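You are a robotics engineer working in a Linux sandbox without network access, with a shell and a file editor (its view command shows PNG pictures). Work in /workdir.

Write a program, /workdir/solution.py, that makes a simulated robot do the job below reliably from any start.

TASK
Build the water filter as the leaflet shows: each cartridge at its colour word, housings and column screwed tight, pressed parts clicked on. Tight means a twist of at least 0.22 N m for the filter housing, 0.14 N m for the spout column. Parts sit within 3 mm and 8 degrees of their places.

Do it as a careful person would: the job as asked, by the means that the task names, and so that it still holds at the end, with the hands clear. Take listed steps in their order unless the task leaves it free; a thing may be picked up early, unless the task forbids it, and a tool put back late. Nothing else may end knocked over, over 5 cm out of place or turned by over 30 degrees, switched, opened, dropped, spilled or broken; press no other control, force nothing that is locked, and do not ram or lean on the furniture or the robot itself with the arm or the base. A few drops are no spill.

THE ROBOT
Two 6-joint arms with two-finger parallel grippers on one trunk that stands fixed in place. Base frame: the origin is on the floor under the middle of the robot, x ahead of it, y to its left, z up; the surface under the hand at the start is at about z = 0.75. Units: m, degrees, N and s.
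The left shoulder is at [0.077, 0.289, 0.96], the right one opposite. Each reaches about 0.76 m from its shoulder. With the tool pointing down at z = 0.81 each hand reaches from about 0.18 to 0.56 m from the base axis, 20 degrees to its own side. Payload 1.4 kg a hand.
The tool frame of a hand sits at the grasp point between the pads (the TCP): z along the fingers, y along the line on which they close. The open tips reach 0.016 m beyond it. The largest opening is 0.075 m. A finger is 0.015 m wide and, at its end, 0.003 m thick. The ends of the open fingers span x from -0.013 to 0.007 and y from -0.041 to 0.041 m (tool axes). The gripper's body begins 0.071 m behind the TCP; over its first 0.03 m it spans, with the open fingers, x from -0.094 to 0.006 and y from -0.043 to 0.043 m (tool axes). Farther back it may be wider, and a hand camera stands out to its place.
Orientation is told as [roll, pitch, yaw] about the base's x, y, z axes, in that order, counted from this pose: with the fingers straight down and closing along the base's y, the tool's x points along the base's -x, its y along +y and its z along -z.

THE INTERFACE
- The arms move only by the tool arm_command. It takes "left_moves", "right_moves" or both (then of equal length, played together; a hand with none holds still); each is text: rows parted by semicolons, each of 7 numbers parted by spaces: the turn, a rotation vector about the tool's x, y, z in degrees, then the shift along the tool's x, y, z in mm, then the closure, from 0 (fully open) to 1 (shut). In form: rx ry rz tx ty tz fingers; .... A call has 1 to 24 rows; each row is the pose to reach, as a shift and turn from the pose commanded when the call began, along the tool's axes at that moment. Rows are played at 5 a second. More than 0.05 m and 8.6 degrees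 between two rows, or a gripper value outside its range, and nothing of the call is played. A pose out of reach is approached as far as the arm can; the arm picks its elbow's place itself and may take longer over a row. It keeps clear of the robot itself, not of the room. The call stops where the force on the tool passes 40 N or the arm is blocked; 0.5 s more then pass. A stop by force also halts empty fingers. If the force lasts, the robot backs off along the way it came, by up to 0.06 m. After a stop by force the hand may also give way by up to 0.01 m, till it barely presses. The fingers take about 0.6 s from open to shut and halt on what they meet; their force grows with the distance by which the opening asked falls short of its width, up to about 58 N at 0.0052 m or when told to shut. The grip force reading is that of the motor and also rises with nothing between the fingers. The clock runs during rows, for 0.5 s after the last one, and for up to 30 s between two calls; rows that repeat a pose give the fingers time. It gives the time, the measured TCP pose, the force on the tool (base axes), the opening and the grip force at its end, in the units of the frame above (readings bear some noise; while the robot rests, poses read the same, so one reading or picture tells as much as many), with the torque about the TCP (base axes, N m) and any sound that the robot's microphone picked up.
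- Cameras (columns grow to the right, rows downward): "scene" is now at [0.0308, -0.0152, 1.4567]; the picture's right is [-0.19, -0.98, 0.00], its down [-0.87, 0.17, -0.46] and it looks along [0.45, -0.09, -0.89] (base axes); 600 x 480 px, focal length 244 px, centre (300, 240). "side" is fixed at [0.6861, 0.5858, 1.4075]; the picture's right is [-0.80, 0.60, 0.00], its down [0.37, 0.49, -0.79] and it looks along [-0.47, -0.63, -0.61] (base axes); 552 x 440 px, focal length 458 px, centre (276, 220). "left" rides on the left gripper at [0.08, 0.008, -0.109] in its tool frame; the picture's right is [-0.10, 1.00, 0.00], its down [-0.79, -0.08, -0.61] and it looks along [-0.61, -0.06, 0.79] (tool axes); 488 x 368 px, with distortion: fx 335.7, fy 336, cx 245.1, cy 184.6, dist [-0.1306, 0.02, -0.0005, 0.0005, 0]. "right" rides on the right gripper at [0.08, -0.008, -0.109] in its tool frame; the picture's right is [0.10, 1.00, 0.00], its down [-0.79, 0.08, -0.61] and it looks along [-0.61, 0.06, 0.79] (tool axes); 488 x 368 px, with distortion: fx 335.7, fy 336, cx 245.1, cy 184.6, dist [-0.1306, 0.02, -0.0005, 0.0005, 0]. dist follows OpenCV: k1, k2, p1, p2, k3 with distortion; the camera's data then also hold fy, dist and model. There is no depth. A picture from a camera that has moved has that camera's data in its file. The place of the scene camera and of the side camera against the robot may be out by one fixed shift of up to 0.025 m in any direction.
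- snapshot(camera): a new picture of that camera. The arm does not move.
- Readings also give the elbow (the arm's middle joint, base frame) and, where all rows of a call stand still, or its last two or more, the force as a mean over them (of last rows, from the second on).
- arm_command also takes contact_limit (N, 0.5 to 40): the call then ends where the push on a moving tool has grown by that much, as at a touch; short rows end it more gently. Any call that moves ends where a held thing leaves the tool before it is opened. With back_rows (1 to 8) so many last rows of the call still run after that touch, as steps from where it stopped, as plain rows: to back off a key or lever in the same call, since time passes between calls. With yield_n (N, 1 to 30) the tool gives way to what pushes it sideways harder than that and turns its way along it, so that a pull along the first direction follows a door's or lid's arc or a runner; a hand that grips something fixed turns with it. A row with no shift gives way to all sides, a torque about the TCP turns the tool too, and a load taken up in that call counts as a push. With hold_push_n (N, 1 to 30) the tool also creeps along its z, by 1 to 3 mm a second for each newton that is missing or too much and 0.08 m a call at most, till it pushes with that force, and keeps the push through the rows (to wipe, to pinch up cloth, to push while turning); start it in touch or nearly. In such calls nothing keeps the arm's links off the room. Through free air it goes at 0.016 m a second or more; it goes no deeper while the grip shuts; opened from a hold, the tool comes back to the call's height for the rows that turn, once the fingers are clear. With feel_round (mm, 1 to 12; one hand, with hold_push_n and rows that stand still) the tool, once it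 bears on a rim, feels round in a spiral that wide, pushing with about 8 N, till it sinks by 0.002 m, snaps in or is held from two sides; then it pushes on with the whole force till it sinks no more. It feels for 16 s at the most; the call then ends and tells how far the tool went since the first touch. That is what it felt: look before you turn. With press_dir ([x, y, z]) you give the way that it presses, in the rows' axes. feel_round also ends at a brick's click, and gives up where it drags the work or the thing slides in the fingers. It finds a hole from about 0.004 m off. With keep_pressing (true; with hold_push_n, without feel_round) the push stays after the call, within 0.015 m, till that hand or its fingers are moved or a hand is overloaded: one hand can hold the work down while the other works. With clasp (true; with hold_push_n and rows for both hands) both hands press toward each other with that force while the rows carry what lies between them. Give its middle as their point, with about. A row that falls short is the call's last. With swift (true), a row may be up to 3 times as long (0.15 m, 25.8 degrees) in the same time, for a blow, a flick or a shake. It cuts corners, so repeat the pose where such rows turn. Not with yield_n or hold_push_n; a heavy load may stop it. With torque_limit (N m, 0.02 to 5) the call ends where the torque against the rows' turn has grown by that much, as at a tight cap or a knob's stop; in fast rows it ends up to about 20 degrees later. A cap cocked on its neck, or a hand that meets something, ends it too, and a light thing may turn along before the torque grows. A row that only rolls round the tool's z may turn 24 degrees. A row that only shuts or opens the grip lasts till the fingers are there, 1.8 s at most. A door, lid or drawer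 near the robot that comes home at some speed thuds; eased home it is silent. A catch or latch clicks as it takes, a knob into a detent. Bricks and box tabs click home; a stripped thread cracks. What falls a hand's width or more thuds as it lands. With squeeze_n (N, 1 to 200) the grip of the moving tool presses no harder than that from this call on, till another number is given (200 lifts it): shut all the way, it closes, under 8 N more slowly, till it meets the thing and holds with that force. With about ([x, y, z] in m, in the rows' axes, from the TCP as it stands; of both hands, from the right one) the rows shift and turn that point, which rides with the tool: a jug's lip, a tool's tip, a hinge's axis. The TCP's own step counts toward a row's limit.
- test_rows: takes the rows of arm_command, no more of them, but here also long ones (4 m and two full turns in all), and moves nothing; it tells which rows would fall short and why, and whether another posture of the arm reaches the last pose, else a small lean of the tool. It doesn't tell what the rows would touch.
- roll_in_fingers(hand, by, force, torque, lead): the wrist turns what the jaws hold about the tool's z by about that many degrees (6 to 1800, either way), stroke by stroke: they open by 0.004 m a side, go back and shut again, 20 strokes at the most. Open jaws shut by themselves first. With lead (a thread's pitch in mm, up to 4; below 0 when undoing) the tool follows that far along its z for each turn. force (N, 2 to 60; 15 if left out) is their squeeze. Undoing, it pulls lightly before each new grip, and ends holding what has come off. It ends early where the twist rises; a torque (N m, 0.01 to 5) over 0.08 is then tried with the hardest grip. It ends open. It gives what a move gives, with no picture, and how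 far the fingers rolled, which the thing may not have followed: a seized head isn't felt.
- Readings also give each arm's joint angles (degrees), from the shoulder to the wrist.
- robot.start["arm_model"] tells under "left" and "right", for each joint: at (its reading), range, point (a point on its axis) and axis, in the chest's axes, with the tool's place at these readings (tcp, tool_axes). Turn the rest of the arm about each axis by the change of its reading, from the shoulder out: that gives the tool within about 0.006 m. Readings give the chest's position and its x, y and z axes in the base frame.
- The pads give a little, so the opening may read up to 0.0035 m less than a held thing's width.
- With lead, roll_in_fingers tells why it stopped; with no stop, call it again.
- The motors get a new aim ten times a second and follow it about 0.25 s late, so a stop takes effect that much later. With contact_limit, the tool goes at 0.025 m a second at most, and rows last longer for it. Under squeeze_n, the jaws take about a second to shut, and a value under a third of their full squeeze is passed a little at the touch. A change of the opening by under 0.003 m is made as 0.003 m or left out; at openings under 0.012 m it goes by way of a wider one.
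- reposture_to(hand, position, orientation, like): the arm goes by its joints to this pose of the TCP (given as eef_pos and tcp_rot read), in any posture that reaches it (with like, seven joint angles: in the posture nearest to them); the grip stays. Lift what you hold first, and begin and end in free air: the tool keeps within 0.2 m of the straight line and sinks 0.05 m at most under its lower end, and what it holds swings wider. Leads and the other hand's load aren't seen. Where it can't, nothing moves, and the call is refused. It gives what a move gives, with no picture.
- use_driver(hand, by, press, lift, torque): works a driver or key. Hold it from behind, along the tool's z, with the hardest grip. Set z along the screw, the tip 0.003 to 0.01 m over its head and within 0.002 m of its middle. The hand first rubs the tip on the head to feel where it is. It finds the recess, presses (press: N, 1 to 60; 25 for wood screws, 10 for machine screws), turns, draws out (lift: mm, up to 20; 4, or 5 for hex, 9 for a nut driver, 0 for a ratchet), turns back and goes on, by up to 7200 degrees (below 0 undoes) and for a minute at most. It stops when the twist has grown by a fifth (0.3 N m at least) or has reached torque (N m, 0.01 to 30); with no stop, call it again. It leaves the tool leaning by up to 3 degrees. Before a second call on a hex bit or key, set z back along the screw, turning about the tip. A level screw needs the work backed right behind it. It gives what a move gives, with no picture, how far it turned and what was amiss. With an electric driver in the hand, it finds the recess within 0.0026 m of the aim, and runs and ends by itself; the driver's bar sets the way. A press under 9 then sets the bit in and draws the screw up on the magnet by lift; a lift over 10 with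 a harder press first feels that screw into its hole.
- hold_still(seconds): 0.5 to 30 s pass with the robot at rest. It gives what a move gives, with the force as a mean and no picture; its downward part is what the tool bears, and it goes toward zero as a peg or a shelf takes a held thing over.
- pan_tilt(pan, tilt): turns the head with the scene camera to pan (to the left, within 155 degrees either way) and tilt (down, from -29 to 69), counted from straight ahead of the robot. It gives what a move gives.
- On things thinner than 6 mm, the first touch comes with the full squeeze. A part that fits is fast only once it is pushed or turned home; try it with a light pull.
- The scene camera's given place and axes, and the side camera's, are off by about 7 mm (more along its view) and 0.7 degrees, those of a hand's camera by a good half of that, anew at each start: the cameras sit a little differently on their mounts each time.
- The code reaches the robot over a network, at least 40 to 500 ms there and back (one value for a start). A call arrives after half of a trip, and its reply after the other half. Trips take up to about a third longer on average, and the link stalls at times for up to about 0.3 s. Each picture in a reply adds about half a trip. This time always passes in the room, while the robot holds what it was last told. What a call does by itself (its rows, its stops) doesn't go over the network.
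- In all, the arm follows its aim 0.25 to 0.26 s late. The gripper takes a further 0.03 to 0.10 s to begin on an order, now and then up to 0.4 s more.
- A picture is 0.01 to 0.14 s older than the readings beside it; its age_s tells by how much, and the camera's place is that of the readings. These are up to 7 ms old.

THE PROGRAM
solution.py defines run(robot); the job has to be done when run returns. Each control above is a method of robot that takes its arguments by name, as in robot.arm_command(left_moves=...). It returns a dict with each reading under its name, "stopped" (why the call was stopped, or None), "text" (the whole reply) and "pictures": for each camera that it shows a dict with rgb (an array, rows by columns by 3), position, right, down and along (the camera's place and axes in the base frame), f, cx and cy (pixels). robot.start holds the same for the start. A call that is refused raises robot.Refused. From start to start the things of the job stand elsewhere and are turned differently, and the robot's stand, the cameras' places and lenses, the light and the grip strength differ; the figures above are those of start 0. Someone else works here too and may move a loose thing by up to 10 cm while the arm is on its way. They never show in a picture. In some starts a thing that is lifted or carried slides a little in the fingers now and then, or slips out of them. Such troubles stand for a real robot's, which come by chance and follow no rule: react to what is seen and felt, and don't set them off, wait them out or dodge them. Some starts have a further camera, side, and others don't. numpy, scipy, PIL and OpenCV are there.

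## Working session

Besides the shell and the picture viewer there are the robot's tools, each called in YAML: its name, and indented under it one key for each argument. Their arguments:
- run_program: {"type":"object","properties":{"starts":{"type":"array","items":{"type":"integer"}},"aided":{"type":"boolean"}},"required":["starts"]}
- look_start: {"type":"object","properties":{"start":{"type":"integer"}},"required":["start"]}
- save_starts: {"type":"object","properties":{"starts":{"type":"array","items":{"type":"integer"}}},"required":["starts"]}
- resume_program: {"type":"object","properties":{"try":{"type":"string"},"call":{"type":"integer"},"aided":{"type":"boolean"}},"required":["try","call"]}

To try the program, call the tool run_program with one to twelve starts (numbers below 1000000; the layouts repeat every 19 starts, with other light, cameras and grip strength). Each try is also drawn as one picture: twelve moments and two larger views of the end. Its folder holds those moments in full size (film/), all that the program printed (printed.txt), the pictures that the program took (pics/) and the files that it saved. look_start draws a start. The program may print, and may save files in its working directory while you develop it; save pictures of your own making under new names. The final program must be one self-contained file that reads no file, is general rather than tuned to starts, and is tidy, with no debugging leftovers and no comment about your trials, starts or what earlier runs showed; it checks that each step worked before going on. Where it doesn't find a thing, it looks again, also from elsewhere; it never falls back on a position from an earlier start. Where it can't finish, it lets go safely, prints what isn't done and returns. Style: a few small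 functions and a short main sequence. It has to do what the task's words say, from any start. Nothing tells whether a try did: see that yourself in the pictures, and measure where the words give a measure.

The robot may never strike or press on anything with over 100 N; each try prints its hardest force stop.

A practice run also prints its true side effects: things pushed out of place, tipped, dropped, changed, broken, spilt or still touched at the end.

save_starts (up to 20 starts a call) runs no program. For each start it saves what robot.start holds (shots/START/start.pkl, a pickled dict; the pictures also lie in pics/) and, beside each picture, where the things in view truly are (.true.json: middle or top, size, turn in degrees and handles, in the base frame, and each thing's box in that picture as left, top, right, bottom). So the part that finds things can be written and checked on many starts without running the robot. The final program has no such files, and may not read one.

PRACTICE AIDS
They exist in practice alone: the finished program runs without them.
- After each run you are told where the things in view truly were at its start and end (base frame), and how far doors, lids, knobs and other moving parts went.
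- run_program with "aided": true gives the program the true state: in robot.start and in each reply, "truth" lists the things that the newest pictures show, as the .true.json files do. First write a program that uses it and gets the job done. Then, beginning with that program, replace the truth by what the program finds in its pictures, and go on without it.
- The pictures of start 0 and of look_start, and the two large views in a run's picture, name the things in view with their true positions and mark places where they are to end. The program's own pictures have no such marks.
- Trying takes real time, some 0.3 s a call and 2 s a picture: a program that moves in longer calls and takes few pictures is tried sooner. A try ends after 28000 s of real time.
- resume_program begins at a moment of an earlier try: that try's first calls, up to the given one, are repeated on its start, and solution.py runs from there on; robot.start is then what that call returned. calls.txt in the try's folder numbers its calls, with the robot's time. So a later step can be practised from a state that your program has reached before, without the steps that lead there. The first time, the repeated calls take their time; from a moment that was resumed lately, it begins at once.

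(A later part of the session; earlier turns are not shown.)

```bash
cd /workdir; cat src/a_*.py src/e_*.py src/f_*.py
```

```text
"""Builds the three-stage water filter with both arms, guided by the hand cameras."""
import base64
import contextlib
import copy
import functools
import itertools
import zlib
from collections import namedtuple

import cv2
import numpy as np
from numpy import radians as rad
from numpy.linalg import inv, norm
from scipy.spatial.transform import Rotation

MM = .001
UP = np.array([0., 0, 1])
TABLE = .75


# ---------------------------------------------------------------- frames and kinematics

def turn(axis, angle):
    """Rotation matrix about a coordinate axis."""
    i, j = (axis + 1) % 3, (axis + 2) % 3
    R = np.eye(3)
    R[i, i] = R[j, j] = np.cos(angle)
    R[j, i], R[i, j] = np.sin(angle), -np.sin(angle)
    return R


def frame(R=np.eye(3), p=(0, 0, 0)):
    T = np.eye(4)
    T[:3, :3], T[:3, 3] = R, p
    return T


def flat(x, y, z, yaw=0):
    """An upright frame."""
    return frame(turn(2, yaw), (x, y, z))


def raised(T, height):
    return frame(p=UP * height) @ T


def heading(T):
    return np.arctan2(T[1, 0], T[0, 0])


def twist(x):
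    return frame(cv2.Rodrigues(np.array(x[:3], float))[0], x[3:6])


def untwist(T):
    return np.r_[Rotation.from_matrix(T[:3, :3]).as_rotvec(), T[:3, 3]]


def carry(T, points):
    return np.asarray(points) @ T[:3, :3].T + T[:3, 3]


def unit(v):
    return v / (norm(v, axis=-1, keepdims=True) + 1e-12)


def spread(degrees, millimetres, height=0):
    """Covariance of a twist from the scatter of its turn, about a point at this height, and of its shift."""
    scatter = np.diag(np.r_[rad(degrees) * np.ones(3), np.multiply(millimetres, MM) * np.ones(3)])
    scatter[3:, :3] = np.cross(UP * height, scatter[:3, :3]).T
    return scatter @ scatter.T


DOWN = np.diag([-1., 1, -1])
UPPER_ARM, FOREARM, WRIST, PALM = .264, np.array([.245, 0, .06]), .074, np.array([.044, 0, .1663])
LOW, HIGH = rad([-140, -85, -62, -85, -84, -114]), rad([140, 115, 82, 85, 84, 114])


def tool(point, pitch=0, yaw=0):
    """Tool pose with the fingers leaning forward from straight down by pitch, toward the heading yaw (degrees)."""
    return frame(turn(2, rad(yaw)) @ turn(1, -rad(pitch)) @ DOWN, point)


def forward(q):
    """Tool pose, seen from the arm's first joint."""
    swing = turn(2, q[0])
    wrist = swing @ turn(1, q[1] + q[2] + q[3])
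    R = wrist @ turn(2, q[4]) @ turn(0, q[5]) @ turn(1, np.pi / 2)
    arm = [.02, 0, 0] + turn(1, q[1])[:, 2] * UPPER_ARM + turn(1, q[1] + q[2]) @ FOREARM
    return frame(R, swing @ arm + wrist[:, 0] * WRIST + R @ PALM)


def inverse(T):
    w = T[:3, 3] - T[:3, :3] @ PALM
    swing = np.arctan2(w[1], w[0])
    z = turn(2, -swing) @ T[:3, 2]
    pitch, yaw = np.arctan2(-z[2], z[0]), np.arcsin(z[1])
    out, up, fore = norm(w[:2]) - .02 - WRIST * np.cos(pitch), w[2] + WRIST * np.sin(pitch), norm(FOREARM)
    bend = np.arccos(np.clip((out ** 2 + up ** 2 - UPPER_ARM ** 2 - fore ** 2) / (2 * UPPER_ARM * fore), -1, 1))
    shoulder = np.arctan2(out, up) - np.arctan2(fore * np.sin(bend), UPPER_ARM + fore * np.cos(bend))
    elbow = bend - np.arctan2(FOREARM[0], FOREARM[2])
    roll = (turn(2, swing) @ turn(1, pitch) @ turn(2, yaw)).T @ T[:3, :3] @ turn(1, -np.pi / 2)
    return np.array([swing, shoulder, elbow, pitch - shoulder - elbow, yaw, np.arctan2(roll[2, 1], roll[1, 1])])


# ---------------------------------------------------------------- clearance

def block(a, b, radius, extra=0):
    """An obstacle: all that lies within the radius of the line from a to b, seen from above, up to the line's top."""
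    return [*a[:2], *b[:2], radius, max(a[2], b[2]) + extra]


def clearance(T, balls, blocks):
    """The least gap between balls (x, y, z, radius), given in the frame T, and these obstacles."""
    points, blocks = carry(T, balls[:, :3])[:, None], np.asarray(blocks)
    offset, line = points[..., :2] - blocks[:, :2], blocks[:, 2:4] - blocks[:, :2]
    offset = offset - line * np.clip((offset * line).sum(2) / ((line ** 2).sum(1) + 1e-9), 0, 1)[..., None]
    aside, above = np.sqrt((offset ** 2).sum(2)) - blocks[:, 4], points[..., 2] - blocks[:, 5]
    gaps = np.where((aside > 0) & (above > 0), np.sqrt(aside ** 2 + above ** 2), np.maximum(aside, above))
    return (gaps - balls[:, 3:]).min()


@functools.cache
def gripper_balls(width):
    """Balls in the tool frame that fill the fingers, the gripper's body, the wrist and the camera."""
    balls = []
    for z in 14.5, 8, 0, -8, -17, -28, -40, -52, -62:
        near, far, r = (np.interp(-z, (-16, 17, 52, 62), row) for row in ((6.5, 9, 12, 12), (-6, -29, -54, -85), (1.5, 3, 9.5, 9.5)))
        balls += [(x, side * (width / MM / 2 + r), z, r) for x in np.linspace(near - r, far + r, 3) for side in (-1, 1)]
    balls += [(x, y, z, 14) for x in (-80, -43, -6) for y in (-34, -12, 12, 34) for z in (-79, -110)]
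    balls += [(-44, 0, z, 38) for z in (-140, -175, -210)] + [(x, 0, -120, 8) for x in (20, 40, 60)]
    return np.array(balls + [(90, y, -121, 18) for y in (-8, 8)]) * MM


TRUNK = [block((0, -.43, .853), (0, .43, .853), .16)] + [block((.06, y, 1), (.06, y, 1), .062) for y in (-.3, .3)]

# ---------------------------------------------------------------- one arm

FRICTION = rad([.27, .8, .58, .42, .35, .35])
STIFFNESS = np.array([80, 80, 80, 10, 10, 10])
BACKLASH = rad([.07, 0, 0, 0, 0, 0])
OPEN = 75 * MM


def camera_pose(picture):
    u, _, v = np.linalg.svd(np.c_[picture['right'], picture['down'], picture['along']])
    return frame(u @ v, picture['position'])


class Hand:
    """One arm. It takes and gives true poses, and leads each joint by as much as friction holds it back."""

    def __init__(self, robot, rig, side):
        self.robot, self.rig, self.side, self.root = robot, rig, side, Rig.ROOT[side]
        self.outward, self.way, self.read, self.opening = np.sign(self.root[1, 3]), np.zeros(6), None, OPEN
        self.trusted, self.aligned, self.brightest, self.heard, self.load, self.grip = True, False, 0, '', None, None
        self.parking = tool((.26, self.outward * .42, 1), 10, self.outward * 20)
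        self.note(robot.start)
        self.aim = self.read.copy()
        self.mount = inv(self.root @ forward(self.read)) @ camera_pose(robot.start['pictures'][side])

    def note(self, reply):
        turned = Rotation.from_euler('xyz', reply[self.side + '_tcp_rot'], degrees=True).as_matrix()
        self.note_pose(frame(turned @ DOWN, reply[self.side + '_eef_pos']))
        self.width, self.heard = reply[self.side + '_width'], self.heard + str(reply.get('heard', ''))

    def note_pose(self, T):
        read = inverse(inv(self.root) @ T)
        if self.read is not None:
            self.way = np.where(abs(read - self.read) > rad(.15), np.sign(read - self.read), self.way)
        self.read, self.q = read, read - BACKLASH * self.way

    def pose(self):
        return self.rig.tool(self.side, self.q)

    def joints(self, T):
        return self.rig.joints(self.side, T)

    def balls(self):
        """Balls in the tool frame that stand for the gripper and what it holds."""
        held = carry(self.load.local, self.load.shape.corners) if self.load else np.zeros((0, 3))
        return np.vstack([gripper_balls(round(max(self.width, self.opening), 2)), np.pad(held, ((0, 0), (0, 1)))])

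    def azimuth(self, point):
        return np.degrees(np.arctan2(*(point - self.root[:3, 3])[1::-1]))

    def reaches(self, T):
        q = self.joints(T)
        return bool(np.all((q > LOW) & (q < HIGH))
                    and (T[0, 3] > .38 or clearance(self.root @ forward(q), gripper_balls(OPEN), TRUNK) > 0))

    def nearest(self, T, inward=0):
        """The pose drawn in toward the shoulder, and farther in or leaning forward where it is out of reach."""
        out = unit((T[:3, 3] - self.root[:3, 3]) * [1, 1, 0])
        for back, lean in sorted(itertools.product(range(-60, 201, 15), range(0, 41, 8)), key=lambda c: abs(c[0]) + 3 * c[1]):
            pose = frame(twist([*np.cross(out, UP) * rad(lean), 0, 0, 0])[:3, :3] @ T[:3, :3], T[:3, 3] - out * (inward + back * MM))
            if self.reaches(pose) and self.joints(pose)[2] > LOW[2] + rad(4):
                return pose

    def send(self, aims, **options):
        """Plays these joint aims as rows."""
        back, rows = inv(forward(self.aim)), []
        for aim in aims:
            x = untwist(back @ forward(aim))
            rows.append(' '.join(f'{v:.3f}' for v in (*np.degrees(x[:3]), *x[3:] / MM, 1 - self.opening / OPEN)))
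        reply = self.robot.arm_command(**{self.side + '_moves': '; '.join(rows)}, **options)
        self.note(reply)
        self.aim = aims[-1].copy()
        if reply['stopped'] or any('out of reach' in key for key in reply):
            self.aim, self.trusted = self.read.copy(), False
        return reply

    def play(self, *aims, rest=1, **options):
        """Goes through these joint aims, and rests at the last."""
        rows = [self.aim]
        for aim in aims:
            rows += in_steps(rows[-1], aim)
        rows = rows[1:] + rows[-1:] * rest
        for k in range(0, len(rows), 24):
            reply = self.send(rows[k:k + 24], **options)
            if reply['stopped']:
                break
        return reply

    def follow(self, poses, free=True, **options):
        """Moves through these poses. After a free move, the joints' lag shows where the aim really is."""
        start, at, aims, lead = self.q, self.q.copy(), [], self.aim - self.q
        for pose in poses:
            q = np.clip(self.joints(pose), LOW - .02, HIGH + .02)
            going = abs(q - at) > rad(.07)
            lead[going], at[going] = (FRICTION * np.sign(q - at))[going], q[going]
            aims.append(q + lead)
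        reply = self.play(*aims, **options)
        if reply['stopped'] and 'torque grew' not in reply['stopped']:
            raise Mishap(reply['stopped'])
        if free and not reply['stopped']:
            slid = (abs(self.q - start) > rad(1)) & (abs(lead) == FRICTION)
            self.aim += slid * (.5 if self.trusted else 1) * (self.q + lead - self.aim)
            self.aim, self.trusted = self.q + np.clip(self.aim - self.q, -1.3 * FRICTION, 1.3 * FRICTION), True
        return reply

    def path(self, goals, step=35 * MM):
        poses = [self.pose()]
        for goal in goals:
            poses += sweep(self.root, poses[-1], goal, step)
            poses += poses[-1:] * (step > 20 * MM and goal is not goals[-1])
        return poses[1:]

    def go(self, *goals, step=35 * MM, **options):
        return self.follow(self.path(goals, step), **options)

    def holding(self, T):
        """The tool's pose that puts the held thing at the pose T."""
        return T @ inv(self.load.local)

    def push(self, T, force):
        """Pushes the held thing down along the upright through T with this force. Gives its height over T."""
        G = self.holding(raised(T, self.height_over(T)))
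        q = self.joints(G)
        lead = FRICTION * np.sign(self.joints(raised(G, -force * MM / 10)) - q)
        self.play(q + lead - force * self.motion(q)[:, 2] / STIFFNESS, rest=3)
        return self.height_over(T)

    def peck(self, T, depth):
        """Sets the held thing down through the pose T by the shoulder joint alone, so that friction in the others
        cannot spoil its aim. Gives how far below T it got."""
        shoulder, bias = np.eye(6)[1], np.zeros(3)
        line = self.motion(self.joints(self.holding(T)))[1]
        for allowed in np.linspace(1, 2, 10) * MM:
            hover = frame(p=bias + line / line[2] * 4 * MM) @ self.holding(T)
            self.go(raised(hover, 10 * MM), hover, step=6 * MM)
            foot = self.load.pose()[:3, 3] - T[:3, 3]
            miss = foot - line / line[2] * foot[2]
            if norm(miss) < allowed:
                break
            bias -= .4 * miss
        aim = np.where(shoulder, self.q + FRICTION, self.aim)
        self.play(*(aim - shoulder * (foot[2] + depth) / line[2] * k / 4 for k in range(1, 5)))
        say('     peck tries %d miss'%round((allowed/MM-1)*9+1),miss[:2]*1000,'depth %.1f'%(-self.height_over(T)*1000))
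        return -self.height_over(T)

    def height_over(self, T):
        return self.load.pose()[2, 3] - T[2, 3]

    def motion(self, q):
        """How the foot of the held thing moves with each joint."""
        feet = np.array([(self.rig.tool(self.side, q + d) @ self.load.local)[:3, 3] for d in np.eye(7, 6) * 1e-6])
        return (feet[:6] - feet[6]) / 1e-6

    def jaws(self, width, rest=3, **options):
        self.opening = min(width, OPEN)
        return self.play(rest=rest, **options)

    def look(self):
        """A new picture. The first ones with open fingers also tell how the camera sits on the hand."""
        picture = self.robot.snapshot(camera=self.side)['pictures'][self.side]
        self.note_pose(camera_pose(picture) @ inv(self.mount))
        if not self.aligned and self.width > OPEN - MM / 2:
            self.brightest = np.maximum(self.brightest, picture['rgb'])
            self.aligned = any(self.rig.see_fingers(self, View({**picture, 'rgb': rgb}, self.rig.camera(self)))
                               for rgb in (picture['rgb'], self.brightest))
        view = View(picture, self.rig.camera(self))
        view.gripper, view.hand, view.q = view.project(gripper_pieces(self.width), self.pose()), self, self.q
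        view.mask()
        return view


class Mishap(Exception):
    """A step did not go as meant, and may be tried again."""


class Unfinished(Exception):
    """The job cannot be finished."""


def in_steps(start, end):
    """Joint aims from start to end, near enough to each other for one row each."""
    x = untwist(inv(forward(start)) @ forward(end))
    count = int(max(norm(x[:3]) / rad(8), norm(x[3:]) / (46 * MM))) + 1
    return [start + (end - start) * k / count for k in range(1, count + 1)]


def sweep(root, start, end, step):
    """Poses from start to end, eased, on a line that bends round the arm's first joint where it is near that."""
    a, b = start[:3, 3] - root[:3, 3], end[:3, 3] - root[:3, 3]
    swings, outs = np.arctan2(*np.transpose([a, b])[1::-1]), norm([a[:2], b[:2]], axis=1)
    Ra, Rb = (turn(2, -swing) @ T[:3, :3] for swing, T in zip(swings, (start, end)))
    roll = inverse(inv(root) @ end)[5] - inverse(inv(root) @ start)[5]
    lean = Rotation.from_matrix(Ra.T @ Rb @ turn(2, -roll)).as_rotvec()
    count = int(1.25 * max(norm(b - a) / step, (norm(lean) + abs(roll - swings[1] + swings[0])) / rad(7.5))) + 1
    poses = []
    for t in np.arange(1, count + 1) / count:
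        t = .5 * t + .5 * t * t * (3 - 2 * t)
        p = a + (b - a) * t
        p[:2] *= max(1, min(np.interp(t, (0, 1), outs), .35) / norm(p[:2]))
        R = turn(2, np.arctan2(p[1], p[0])) @ Ra @ cv2.Rodrigues(lean * t)[0] @ turn(2, roll * t)
        poses.append(frame(R, root[:3, 3] + p))
    return poses

# ---------------------------------------------------------------- the parts' shapes

# Two chroma figures and their tolerance; how red, green and blue change on leaving the colour (0: any way);
# and the brightness, against the bright parts of a picture, at which a pixel surely hasn't and surely has it.
Colour = namedtuple('Colour', 'red green tolerance cue shade', defaults=((0, 0, 0), (-1, 0)))
BLUE = Colour(-.14, -.23, .13, (.9, 0, -.9))
ORANGE = Colour(.3, .14, .11, (-1, 1, 0))
RED = Colour(.5, 0, .2, (-1, 1, 0))
GREEN = Colour(-.27, .19, .16, (1.3, -1.3, 0))
BLACK = Colour(0, -.02, .12, (.58, .58, .58), (.45, .3))
WHITE = Colour(.01, .02, .08, shade=(.27, .4))
PALE = Colour(0, 0, .08, shade=(.12, .25))
MIRROR = Colour(0, 0, 9)
CLEAR = None


class Shape:
    """Upright drums (bottom, top, radius, colour) and tubes (centre line, radius, colour), in millimetres."""

    def __init__(self, drums=(), tubes=()):
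        self.drums = [(low * MM, high * MM, radius * MM, colour) for low, high, radius, colour in drums]
        self.tubes = [(np.array(line) * MM, radius * MM, colour) for line, radius, colour in tubes]
        corners = [circle(UP * z, drum[2], 0, 12)[0] for drum in self.drums for z in drum[:2]]
        corners += [line + way * radius for line, radius, _ in self.tubes for way in (*np.eye(3), *-np.eye(3))]
        self.corners = np.vstack(corners)
        self.height, self.hidden = self.corners[:, 2].max(), -1
        self.keyed = bool(drums and tubes)
        self.core = Shape(drums) if self.keyed else self
        self.radius = norm(self.core.corners[:, :2], axis=1).max()

    def sunk(self, depth):
        """The same shape, of which nothing shows below this height."""
        shape = copy.copy(self)
        shape.hidden = depth
        return shape

    def visible(self, points, eye):
        rays = points[:, None] + unit(eye - points)[:, None] * np.geomspace(MM, .12, 24)[:, None]
        away, z = np.hypot(rays[..., 0], rays[..., 1]), rays[..., 2]
        hits = [(z > low - 1e-5) & (z < high + 1e-5) & (away < radius - MM / 10) for low, high, radius, _ in self.drums]
        return (points[:, 2] > self.hidden) & ~(np.any(hits, axis=(0, 2)) if hits else np.False_)

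    def blocks(self, T):
        """The room that the shape takes at the pose T."""
        rods = [(UP * low, UP * high, radius) for low, high, radius, _ in self.drums]
        rods += [(line[0], line[-1] * [1, 1, 0] + UP * line[:, 2].max(), radius) for line, radius, _ in self.tubes]
        rods = rods if self.drums else [(UP * self.height, UP * self.height, self.radius)]
        return [block(*carry(T, [a, b]), radius, radius * norm(np.cross(T[:3, :3] @ unit(b - a), UP))) for a, b, radius in rods]

    def outline(self, eye):
        """The edges that show from the point eye."""
        lines, tubes = [], list(self.tubes)
        for k, (low, high, radius, colour) in enumerate(self.drums):
            if colour is CLEAR:
                continue
            count = 24 if radius > 8 * MM else 12
            top = circle(UP * high, radius, colour.cue, count)
            covered = k + 1 < len(self.drums) and self.drums[k + 1][2] > radius - MM
            lines.append((*top[:2], np.tile(UP, (count, 1)), top[3]) if covered else top)
            if k == 0 or any(colour.cue):
                lines.append(circle(UP * low, radius, colour.cue, count))
            if high - low > 7 * MM:
                count = 3 + int((high - low) / (12 * MM))
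                tubes.append((np.linspace(low + 2 * MM, high - 2 * MM, count)[:, None] * UP, radius, colour))
        for line, radius, colour in tubes:
            along, toward = unit(np.gradient(line, axis=0)), eye - line
            toward -= along * (toward * along).sum(1, keepdims=True)
            for side in (-1, 1):
                out = unit(side * np.cross(along, unit(toward)) + toward * radius / (toward ** 2).sum(1, keepdims=True))
                lines.append((line + out * radius, along, out, np.ones((len(line), 3)) * colour.cue))
        outline = join(lines)
        shown = self.visible(outline[0], eye)
        return tuple(column[shown] for column in outline)

    def skin(self, eye):
        """Points on the faces that show from the point eye, by colour."""
        facing = np.arctan2(eye[1], eye[0]) + np.array([-.6, 0, .6])
        facing = np.c_[np.cos(facing), np.sin(facing), np.zeros(3)]
        patches = [(line + unit(eye - line) * radius, colour) for line, radius, colour in self.tubes]
        for low, high, radius, colour in self.drums:
            wall = [facing * radius + UP * (low + (high - low) * t) for t in (.3, .7)] * int(high - low > 7 * MM)
            patches.append((np.vstack(wall + [circle(UP * (high + MM / 50), radius * .65, 0, 6)[0]]), colour))
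        skins = {colour: np.vstack([points for points, other in patches if other == colour]) for _, colour in patches}
        skins = [(points[self.visible(points, eye)], colour) for colour, points in skins.items() if colour not in (CLEAR, MIRROR)]
        return [skin for skin in skins if len(skin[0])]


def arc(x, z, radius, start, end, count):
    return [(x + radius * np.cos(a), 0, z + radius * np.sin(a)) for a in rad(np.linspace(start, end, count))]


def cartridge(colour):
    return Shape([(0, 94, 19, colour), (94, 100, 19, PALE), (100, 108, 5.7, PALE)])


# How many there are; the levels for the fingertips; the squeeze; the height over its place at which it meets what
# takes it, and that at which it sits; and for a part with a front, the headings that the hand may have against it.
Part = namedtuple('Part', 'shape count levels squeeze entry seat turns', defaults=(0, (0,)))
WALL = 25.8
PARTS = {
    'housing': Part(Shape([(0, 10, 27, BLUE), (10, 115, 26.5, CLEAR), (115, 132.5, 16.8, BLUE)]), 3, (69, 118), 35, 14, 4),
    'orange cartridge': Part(cartridge(ORANGE), 1, (50, 66, 82), 30, 19),
    'black cartridge': Part(cartridge(BLACK), 1, (50, 66, 82), 30, 19),
    'white cartridge': Part(cartridge(WHITE), 1, (50, 66, 82), 30, 19),
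    'cap': Part(Shape([(.8, 13.7, 11.8, BLUE)]), 3, (4,), 50, 108, 100),
    'knob': Part(Shape([(.7, 16, 13, GREEN)]), 1, (5, 8), 50, 9.5),
    'limiter': Part(Shape([(1, 19.7, 6.2, RED)]), 1, (10,), 20, 11.2),
    'seal': Part(Shape(tubes=[([(x, z, 2) for x, _, z in arc(0, 0, WALL, 0, 350, 36)], 2.15, BLACK)]), 3, (-1,), 8, 14, 0, (0, 180)),
    'column': Part(Shape([(0, 55, 15, MIRROR), (55, 60, 9.5, PALE), (60, 73, 5.5, PALE)]), 1, (34, 42), 30, 11.2),
    'elbow': Part(Shape([(0, 34, 14.5, PALE), (34, 37, 12, PALE)],
                        [([(x, 0, 30) for x in (16, 18, 20)], 6.5, PALE), ([(x, 0, 30) for x in (23, 25, 27)], 5, PALE)]),
                  1, (14, 22), 50, 11.2, 0, (180, 170, 190, 160, 200, 150, 210, 0, 15, -15)),
    'strainer': Part(Shape([(1, 19.5, 6.4, PALE)]), 1, (10,), 20, 11.2),
    'spout': Part(Shape([(0, 27, 9.6, MIRROR), (27, 29.5, 7, PALE), (29.5, 62, 4.2, MIRROR)],
                        [(arc(21, 67.5, 21, 180, 90, 5) + [(31, 0, 88.5), (40, 0, 88.5)] + arc(50, 75.5, 13, 90, 0, 4)
                          + [(63, 0, 70), (63, 0, 65)], 4.2, MIRROR)]), 1, (46,), 50, 73, 60, (180, 0)),
}
```

```bash
cd /workdir; cat src/j_*.py src/k_*.py src/dev.py
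```

```text
# ---------------------------------------------------------------- picking and putting

def locate(bench, hand, thing, seek=0):
    """Looks at a loose thing and notes where it is. True if it was seen."""
    old, ring = thing.pose(), thing.kind == 'seal'
    floor = TABLE + DECK if bench.on_base(old[:3, 3]) else TRAY
    thing.put(old if ring else raised(old, floor - old[2, 3]))
    doubt = spread((7, 7, 1), (5, 5, 2.5)) if ring else spread((.3, .3, 8), (5, 5, 1.8))
    T, quality = bench.measure(hand.look(), thing, doubt, seek)
    thing.put(old if quality < SEEN else T if ring else flat(*T[:3, 3], heading(T)))
    return quality >= SEEN


def differ(A, B, millimetres, degrees):
    x = untwist(inv(A) @ B)
    return norm(x[3:]) > millimetres * MM or norm(x[:3]) > rad(degrees)


def holds(hand, grip):
    return -3 * MM < hand.width - grip.width < 2.2 * MM


def pick_up(bench, hand, thing, grip):
    """Grips a thing from the pose above it, and lifts it."""
    hand.go(raised(thing.pose() @ grip.frame, 10 * MM), step=15 * MM)
    hand.go(thing.pose() @ grip.frame, step=5 * MM, free=False)
    if thing.kind != 'seal' and locate(bench, hand, thing) and differ(hand.pose(), thing.pose() @ grip.frame, 3.5, 5):
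        hand.go(thing.pose() @ grip.frame, step=5 * MM, free=False)
    say('   at grasp', deg(inv(thing.pose() @ grip.frame) @ hand.pose()))
    hand.jaws(0, 8, squeeze_n=thing.part.squeeze)
    say('   width %.1f of %.1f' % (hand.width*1000, grip.width*1000))
    if not holds(hand, grip):
        thing.missed.append(hand.pose()[:3, 3])
        withdraw(hand, thing, grip)
        raise Mishap(f'the fingers missed the {thing.kind}')
    if thing.kind not in ('seal', 'spout') and not bench.on_base(thing.pose()[:3, 3]):
        bench.vacant.append(thing.pose()[:3, 3])
    hand.load, hand.grip = thing, grip
    thing.put(thing.pose(), hand.pose)
    thing.local[1, 3] -= carry(thing.local, (0, WALL * MM * (thing.kind == 'seal'), grip.level))[1]
    hand.go(raised(hand.pose(), min(clear_of(thing, grip), 35 * MM)), step=10 * MM)


def withdraw(hand, thing, grip):
    """Eases off, opens and rises clear of the thing."""
    hand.play(hand.q)
    hand.jaws(grip.width + ROOM, 4)
    hand.go(hand.nearest(raised(hand.pose(), clear_of(thing, grip))), step=12 * MM)


def let_go(hand, T, carrier):
    thing, hand.load = hand.load, None
    thing.put(T, carrier)
    withdraw(hand, thing, hand.grip)


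def inspect(bench, hand):
    """Looks how the held thing lies in the fingers. Gives the view."""
    thing, view = hand.load, hand.look()
    for degrees, millimetres, seek in (4, 3, 0), (12, 6, 14 * MM):
        T, quality = bench.measure(view, thing, spread(degrees, millimetres, hand.grip.level), seek)
        if quality >= SEEN and holds(hand, hand.grip):
            thing.put(T)
            hand.grip = hand.grip._replace(frame=inv(thing.local))
            return view
    raise Mishap(f'the {thing.kind} does not lie well in the fingers')


def put_down(bench, hand, T):
    """Stands the held thing at the pose T."""
    bench.move(hand, hand.holding(raised(T, 20 * MM)))
    with contextlib.suppress(Mishap):
        inspect(bench, hand)
    hand.go(hand.holding(raised(T, 10 * MM)), hand.holding(raised(T, -5 * MM)), step=4 * MM, free=False)
    say('   put down', deg(inv(T) @ hand.load.pose()))
    let_go(hand, flat(*hand.load.pose()[:2, 3], T[2, 3], heading(T)), world)


def fetch(bench, kind, seat):
    """Gets a part of this kind into a hand that can take it to the seat, if need be by way of a spot between."""
    for _ in range(10):
        things = bench.loose(kind)
        target = seat_site(bench, things[0], seat)
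        thing = min(things, key=lambda thing: min(plan(bench, grips(kind), Site(bench, thing, thing.pose()), target).cost, 20)
                    + 30 * apart(thing.pose(), target.T))
        total, (_, hand, grip, poses), direct = plan_transfer(bench, thing, target)
        if total == np.inf:
            bench.lose(thing)
            raise Mishap(f'no hand can get at the {kind}')
        say('  plan', kind, (thing.pose()[:3,3]*1000).round(), '%.1f'%total, hand.side, 'direct' if direct else 'RELAY', about(poses[0] @ grip.frame), about(poses[1] @ grip.frame), 'level %d'%round(grip.level*1000))
        thing.put(poses[0])
        hand.opening = min(grip.width + ROOM, OPEN)
        bench.move(hand, raised(poses[0] @ grip.frame, clear_of(thing, grip)))
        if not locate(bench, hand, thing, 14 * MM):
            say('  NOT THERE')
            bench.lose(thing)
        elif not differ(poses[0], thing.pose(), 9, 6):
            pick_up(bench, hand, thing, grip)
            if direct:
                return hand
            put_down(bench, hand, poses[1])
    raise Mishap(f'the {kind} could not be fetched')


def recover(bench, keep):
    """After a mishap: gets the hands clear, and puts down what they still hold unless it is to be kept."""
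    for hand in bench.hands:
        thing = hand.load
        hand.play(hand.q)
        if thing and not holds(hand, hand.grip):
            bench.lose(thing)
        if not hand.load:
            hand.jaws(max(hand.width + ROOM * (hand.opening < hand.width), hand.opening), 4)
        for _ in range(8):
            if clearance(hand.pose(), hand.balls(), bench.obstacles(hand)) < 5 * MM:
                hand.go(hand.nearest(raised(hand.pose(), 25 * MM)), step=12 * MM)
        if hand.load and not keep:
            plans = [Site(bench, thing, T).best(hand, hand.grip) for T in free_spots(bench, thing)]
            put_down(bench, hand, min(plans, key=lambda plan: plan[0])[1])


# ---------------------------------------------------------------- mounting

# Where to feel for a hole, in millimetres along and across the hand's heading.
SEARCH = (0, 0), (1.7, 0), (-1.7, 0), (0, 1.7), (0, -1.7), (3.4, 0), (-3.4, 0)
PRESSED = 'cap', 'elbow', 'knob', 'spout'
# The thread's lead, and the twist at which tightening stops.
THREADS = {'housing': (3 * MM, .33), 'column': (2 * MM, .21)}
COLLAR = Shape([(0, 14, 23, CLEAR)])
PINCHES = [wall_grip(22.3, .5, pitch, turn + off, (off / 15) ** 2)
           for pitch in PITCHES for turn in (0, 180) for off in (0, 15, -15, 30, -30, 45, -45)]


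def seat_site(bench, thing, seat):
    T = bench.rig.base() @ seat
    tops = [other.top() - T[2, 3] for other in bench.things if other is not thing and other.under(T, thing.shape)]
    rise = max(tops + [(max(thing.part.entry, 19 * (thing.kind == 'seal')) - thing.part.seat) * MM]) + 12 * MM
    return Site(bench, thing, T, rise, range(4 if thing.kind in THREADS else 1))


def approach(bench, hand, seat):
    """Brings the held thing over its seat. Gives the pose that it is to have, as the camera sees it from there."""
    thing, sure = hand.load, False
    for _ in range(4):
        site = seat_site(bench, thing, seat)
        cost, T = site.best(hand, hand.grip)
        if cost == np.inf:
            break
        goal, local = hand.holding(raised(T, site.rise)), inv(bench.rig.base()) @ T
        bench.move(hand, goal)
        view = inspect(bench, hand)
        sure |= bench.see_base(view)
        T = bench.rig.base() @ local
        for support in bench.things:
            if support.mounted and support.shape.height > 50 * MM and apart(support.pose(), T) < 15 * MM:
                seen, quality = bench.measure(view, support, spread(.4, (2, 2, 1)), 6 * MM)
                if quality >= SEEN:
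                    T, sure = frame(p=(seen - support.pose())[:3] @ [0, 0, support.shape.height, 1]) @ T, True
        if not sure:
            bench.find_base(hand)
            sure = True
        elif not differ(goal, hand.holding(raised(T, site.rise)), 7, 5):
            return T
    raise Mishap(f'the {thing.kind} could not be brought to its place')


def feel_in(hand, T):
    """Gives, one after the other, poses near T over which the held thing has gone in."""
    part, axes = hand.load.part, turn(2, heading(hand.pose() @ frame(DOWN)))
    for offset in SEARCH:
        seat = frame(p=axes @ (*offset, 0) * MM) @ T
        depth, needed = {'housing': (4, -3), 'column': (7, 3.5)}.get(hand.load.kind, (8, 4.3))
        if hand.peck(raised(seat, (part.entry - part.seat) * MM), depth * MM) > needed * MM:
            yield seat
        hand.go(hand.holding(raised(seat, (part.entry - part.seat + 7) * MM)), step=5 * MM, free=False)
    raise Mishap(f'the {hand.load.kind} did not go in')


def press_on(hand, T):
    """Pushes the held thing ever harder till it clicks."""
    hand.heard = ''
    seat = next(feel_in(hand, T))
    for force in 3, 8, 13, 18, 22, 26, 30:
        if 'snap' not in hand.heard:
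            height = hand.push(seat, force)
            say('    push', force, '%.1f'%(height*1000), hand.heard, hand.robot.last[hand.side+'_ft_force'])
    hand.push(seat, 0)
    say('    eased', deg(inv(seat) @ hand.load.pose()))
    if 'snap' not in hand.heard and hand.load.kind != 'cap':
        raise Mishap(f'the {hand.load.kind} did not click')


def drop_in(hand, T):
    """Lowers the held thing into its hole."""
    seat = next(feel_in(hand, T))
    hand.go(hand.holding(seat), step=4 * MM, free=False)
    say('    lowered', deg(inv(seat) @ hand.load.pose()))
    height = hand.push(seat, 2)
    say('    pushed', deg(inv(seat) @ hand.load.pose()))
    for force in TESTPUSH: say('    test', force, '%.1f'%(hand.push(seat, force)*1000), hand.heard)
    if height > 6 * MM:
        raise Mishap(f'the {hand.load.kind} did not go down')


def swing(hand, T, G, first, last, step=7, **options):
    """Turns the tool, whose pose in the frame T is G, clockwise round T's upright from one angle to another.
    Gives the angle reached, and whether a twist stopped it."""
    angles = np.linspace(first, last, int(abs(last - first) / step) + 2)[1:]
    reply = hand.follow([T @ flat(0, 0, 0, -rad(angle)) @ G for angle in angles], free=last < first, **options)
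    return -np.degrees(heading(inv(T) @ hand.pose() @ inv(G))), bool(reply['stopped'])


def start_thread(hand, T):
    """Turns the held thing onto its thread till a pull shows that it has caught."""
    for seat in feel_in(hand, T):
        height = hand.push(seat, 2)
        swing(hand, raised(seat, height - 2 * MM), hand.grip.frame, 0, 45)
        turned = seat @ flat(0, 0, 0, rad(-45))
        lift = hand.push(turned, -3) - height
        say('    thread height %.1f lift %.1f'%(height*1000, lift*1000))
        if lift < 5 * MM:
            hand.push(turned, 0)
            return
        swing(hand, raised(seat, height + lift), hand.grip.frame, 45, 0)


def screw_home(bench, thing, seat):
    """Turns a thing down its thread stroke by stroke, and tightens it slowly."""
    (lead, torque), base = THREADS[thing.kind], bench.rig.base
    hand, grip, start, span = plan_strokes(bench, thing)
    say('  strokes', hand.side, about(start @ grip.frame), span, 'level %d'%round(grip.level*1000))
    hand.opening = min(grip.width + ROOM, OPEN)
    bench.move(hand, raised(start @ grip.frame, clear_of(thing, grip)))
    view = hand.look()
    bench.see_base(view)
    axis, quality = bench.measure(view, thing, spread(.3, (1, 1, 3)))
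    if quality < SEEN:
        raise Mishap(f'the {thing.kind} was not seen on its thread')
    low = flat(*axis[:2, 3], (base() @ seat)[2, 3], heading(start))
    height, angle, turned, snug = np.clip(axis[2, 3] - low[2, 3], 0, 3 * lead), 0, 0, False
    hand.go(raised(low, height) @ grip.frame, step=10 * MM)
    while turned < 4.5 * 360:
        T = raised(low, max(height - lead * turned / 360, 0))
        first = min(angle, max(span / 2 - 15, 0)) if snug else 0
        swing(hand, T, grip.frame, angle, first)
        hand.jaws(0, 7, squeeze_n=45 if snug else 20)
        if not holds(hand, grip):
            raise Mishap(f'the fingers missed the {thing.kind}')
        if snug:
            angle, stopped = swing(hand, T, grip.frame, first, min(first + 32, span), 1.5, torque_limit=torque)
        else:
            angle, stopped = swing(hand, T, grip.frame, first, span, torque_limit=.15)
        turned += angle - first
        say('    stroke', snug, '%.0f..%.0f'%(first, angle), 'turned %.0f'%turned, stopped, hand.robot.last[hand.side+'_ft_torque'], deg(inv(T) @ hand.pose() @ inv(grip.frame))[3:], hand.heard)
        if snug and stopped:
            withdraw(hand, thing, grip)
            return check_seated(bench, hand, thing, seat)
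        snug = stopped
        hand.play(hand.q)
        hand.jaws(grip.width + ROOM)
    raise Mishap(f'the {thing.kind} did not come tight')


def low_side(view, seat):
    """How surely a seal is round the collar at the seat, and the heading of its low side if it hangs askew there."""
    hanging = frame(turn(0, rad(-16.5)), (0, MM, 7.5 * MM))
    ring, eye, found = circle(UP * 2.3 * MM, WALL * MM, 0, 48)[0], carry(inv(seat), view.pose[:3, 3]), []
    for angle in None, *rad(range(0, 360, 15)):
        points = ring if angle is None else carry(flat(0, 0, 0, angle) @ hanging, ring)
        pixels, seen = view.sight(points, seat)
        seen &= COLLAR.visible(points, eye)
        found.append((sample(likeness(view, BLACK), pixels)[seen].sum() / (seen.sum() + 1), angle))
    say('    seal flat %.2f'%found[0][0], 'hang %.2f %.0f'%(max(found[1:])[0], np.degrees(max(found[1:])[1])))
    return max(found, key=lambda one: one[0])


def lay_seal(bench, hand, T, seat):
    """Drops the seal round its collar. Where it hangs on that, pinching its low side to the collar makes it fall."""
    thing = hand.load
    tips = carry(hand.holding(T), np.array([(6.5, 0, 16), (-6, 0, 16)]) * MM)[:, 2].min()
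    hand.go(hand.holding(raised(T, T[2, 3] + 15 * MM - tips)), step=4 * MM)
    say('    release', deg(inv(T) @ hand.load.pose()))
    let_go(hand, bench.rig.base() @ seat, bench.rig.base)
    for _ in range(5):
        view = hand.look()
        bench.see_base(view)
        sure, angle = low_side(view, thing.pose())
        if sure < .5:
            break
        if angle is None:
            thing.mounted = True
            return
        _, hand, grip, poses = plan(bench, PINCHES, Site(bench, thing, thing.pose() @ flat(0, 0, 0, angle), 35 * MM, keyed=True))
        hand.opening = grip.width + ROOM
        say('    pinch', hand.side, about(poses[0] @ grip.frame))
        bench.move(hand, raised(poses[0] @ grip.frame, 35 * MM))
        hand.go(poses[0] @ grip.frame, step=4 * MM, free=False)
        say('    at', deg(inv(poses[0] @ grip.frame) @ hand.pose()))
        hand.jaws(0, 8, squeeze_n=4)
        say('    width %.1f'%(hand.width*1000))
        hand.jaws(grip.width + ROOM)
        hand.go(raised(hand.pose(), 40 * MM), step=10 * MM)
    bench.lose(thing)
    raise Mishap('the seal did not lie down round its collar')


def check_seated(bench, hand, thing, seat):
    """Looks, if need be from several sides, whether a thing sits on its seat."""
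    thing.put(bench.rig.base() @ seat, bench.rig.base)
    hidden = -1 if thing.kind in (*PRESSED, *THREADS) else thing.part.entry * MM
    for T in [None, *bench.vantages(hand, thing.pose()[:3, 3] + UP * thing.shape.height / 2)][:4]:
        if T is not None:
            bench.move(hand, T)
        view = hand.look()
        bench.see_base(view)
        T, quality = bench.measure(view, thing, spread((1, 1, 5), (1, 1, 3)), hidden=hidden)
        if quality >= SEEN and not differ(T, thing.pose(), 3, 7):
            thing.mounted = True
            return
    bench.lose(thing)
    raise Mishap(f'the {thing.kind} was not seen on its seat')


def mount(bench, kind, seat):
    """Puts a part of this kind on its seat, or goes on with one that is on the way there."""
    started = [thing for thing in bench.things if thing.kind == kind and thing.carrier == bench.rig.base and not thing.mounted]
    if started and kind in THREADS:
        return screw_home(bench, started[0], seat)
    hand = next((hand for hand in bench.hands if hand.load), None) or fetch(bench, kind, seat)
    thing, T = hand.load, approach(bench, hand, seat)
    if kind == 'seal':
        return lay_seal(bench, hand, T, seat)
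    if kind in THREADS:
        start_thread(hand, T)
        let_go(hand, raised(bench.rig.base() @ seat, 3 * THREADS[kind][0]), bench.rig.base)
        return screw_home(bench, thing, seat)
    (press_on if kind in PRESSED else drop_in)(hand, T)
    let_go(hand, bench.rig.base() @ seat, bench.rig.base)
    check_seated(bench, hand, thing, seat)


# ---------------------------------------------------------------- the job

def leaflet(rig):
    """The parts and their places on the base, in the leaflet's order."""
    colours = 'white cartridge', 'black cartridge', 'orange cartridge'
    words = max(itertools.permutations(range(3)), key=lambda words: rig.words[words, range(3)].sum())
    sockets = sorted(range(3), key=lambda k: carry(rig.base(), SOCKETS[k])[1])
    return ([('seal', SOCKETS[k]) for k in sockets] + [(colours[words[k]], SOCKETS[k]) for k in sockets]
            + [(kind, SOCKETS[k]) for kind in ('cap', 'housing') for k in sockets]
            + [('strainer', INLET), ('limiter', OUTLET), ('elbow', INLET), ('column', OUTLET), ('knob', PIN), ('spout', OUTLET)])


def persist(bench, action, *arguments):
    """Does a step, and tries again after a mishap."""
    for attempt in range(6):
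        try:
            if attempt:
                recover(bench, keep=attempt % 2)
            return action(bench, *arguments)
        except Mishap as mishap:
            say('  MISHAP', mishap)
            trouble = mishap
    raise Unfinished(trouble)


def run(robot):
    bench, steps = Bench(robot), None
    try:
        persist(bench, Bench.take_stock)
        steps = leaflet(bench.rig)
        while steps:
            kind, place = steps[0]
            mark(bench, steps)
            persist(bench, mount, kind, flat(*place + UP * PARTS[kind].seat * MM, -np.pi / 2))
            steps.pop(0)
    except (Unfinished, robot.Refused) as trouble:
        print(f'Stopped: {trouble}. Not mounted:', ', '.join(kind for kind, _ in steps) if steps else 'all parts')
        with contextlib.suppress(Mishap):
            recover(bench, keep=False)
    for hand in bench.hands:
        with contextlib.suppress(Mishap):
            hand.go(*bench.route(hand, hand.parking))


import pickle,time,traceback
np.set_printoptions(precision=1,suppress=True,linewidth=200)
LOG=[];_out=open('dev.txt','w');TESTPUSH=();STOP=None;BLOB=None;SPY=[]
def say(*a): print(*a,file=_out,flush=True)
def deg(T): x=untwist(T);return np.r_[np.degrees(x[:3]),x[3:]*1000].round(1)
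def about(T):
    yaw=np.arctan2(T[1,1],T[0,1])-np.pi/2;z=turn(2,-yaw)@T[:3,2]
    return 'p%d y%d'%(round(np.degrees(np.arctan2(z[0],-z[2]))),round((np.degrees(yaw)+180)%360-180))
def extra(r):
    return {k:str(v)[:90] for k,v in r.items() if not(k.startswith(('left_','right_','chest','head','stopped')) or k in('text','time_s','truth','pictures') or 'allow a turn' in k or 'so far' in k)}
class Spy:
    def __init__(s,robot): s.r=robot;s.start=robot.start;s.Refused=robot.Refused;s.n=0;s.last=robot.start;s.truth=robot.start.get('truth',[]);SPY.append(s)
    def __getattr__(s,name):
        def call(**k):
            s.n+=1;r=getattr(s.r,name)(**k);s.truth=r.get('truth',s.truth)
            if name=='snapshot': s.pic=r['pictures'][k['camera']]
            else:
                s.last=r;o={a:b for a,b in k.items() if not a.endswith('_moves')}
                LOG.append(('call',s.n,name,k,{a:b for a,b in r.items() if a not in('pictures','truth','text')}))
                if (r.get('stopped') and 'torque grew' not in r['stopped']) or extra(r): say('   #%d %.0fs'%(s.n,r['time_s']),o or '',(r.get('stopped') or '')[:90],extra(r) or '')
            return r
        return call
_look=Hand.look
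def look(h):
    v=_look(h);v.n=h.robot.n;v.rec=dict(pic=h.robot.pic,q=h.q.copy(),mount=h.mount,x=h.rig.x.copy(),P=h.rig.P.copy(),width=h.width,truth=h.robot.truth,fits=[],things=[(t.kind,t.pose(),t.mounted) for t in BENCH[0].things])
    LOG.append(('snap',h.robot.n,h.side,v.rec));return v
Hand.look=look
def fitted(view,thing,T,quality,seen):
    view.rec['fits'].append((thing.kind,thing.pose(),T,quality,view.pose.copy()))
    say('    #%d fit'%view.n,thing.kind[:9],'held' if view.hand.load is thing else '','q %.2f seen %.2f'%(quality,seen),deg(inv(thing.pose())@T)[:3],((T-thing.pose())[:3,3]*1000).round(1),'z %.1f'%(T[2,3]*1000))
BENCH=[];_init=Bench.__init__
def init(b,robot): _init(b,robot);BENCH.append(b)
Bench.__init__=init
HK=('way','read','q','opening','trusted','aligned','aim','mount','width')
def mark(b,steps):
    n=SPY[0].n;car=lambda t:'base' if t.carrier==b.rig.base else 'world'
    th=lambda L:[(t.kind,car(t),t.local,t.mounted) for t in L]
    LOG.append(('mark',n,dict(x=b.rig.x.copy(),P=b.rig.P.copy(),words=b.rig.words.copy(),hands=[{k:copy.deepcopy(getattr(h,k)) for k in HK} for h in b.hands],things=th(b.things),vacant=list(b.vacant),left=len(steps))))
    say('MARK',n,'t=%.0f'%SPY[0].last['time_s'],'step',19-len(steps),steps[0][0],'cpu %.0f'%time.process_time())
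    if STOP and 19-len(steps)>=STOP: raise Unfinished('dev stop')
def restore(b,d):
    b.rig.x,b.rig.P,b.rig.words=d['x'].copy(),d['P'].copy(),d['words'];b.vacant=list(d['vacant']);b.things=[]
    for h,s in zip(b.hands,d['hands']): vars(h).update(s)
    for kind,car,local,mounted in d['things']:
        t=Thing(kind,local);t.carrier=b.rig.base if car=='base' else world;t.mounted=mounted;b.things.append(t)
_run=run
def run(robot):
    global leaflet
    spy=Spy(robot)
    if BLOB:
        spy.n,d,start=pickle.loads(zlib.decompress(base64.b85decode(BLOB)));spy.start=spy.last=start;_leaflet=leaflet
        Bench.take_stock=lambda b:restore(b,d);leaflet=lambda rig:_leaflet(rig)[-d['left']:]
    else: LOG.append(('start',{k:v for k,v in robot.start.items() if k.startswith(('left_','right_','time'))}|{'pictures':{s:{k:v for k,v in robot.start['pictures'][s].items() if k!='rgb'} for s in('left','right')}}))
    try: _run(spy)
    except Exception: say(traceback.format_exc());print('EXC')
    say('END',spy.n,'t=%.0f'%spy.last['time_s'],'cpu %.0f'%time.process_time())
    if BLOB: LOG.append(('start',start))
    pickle.dump(LOG,open('log.pkl','wb'))
```

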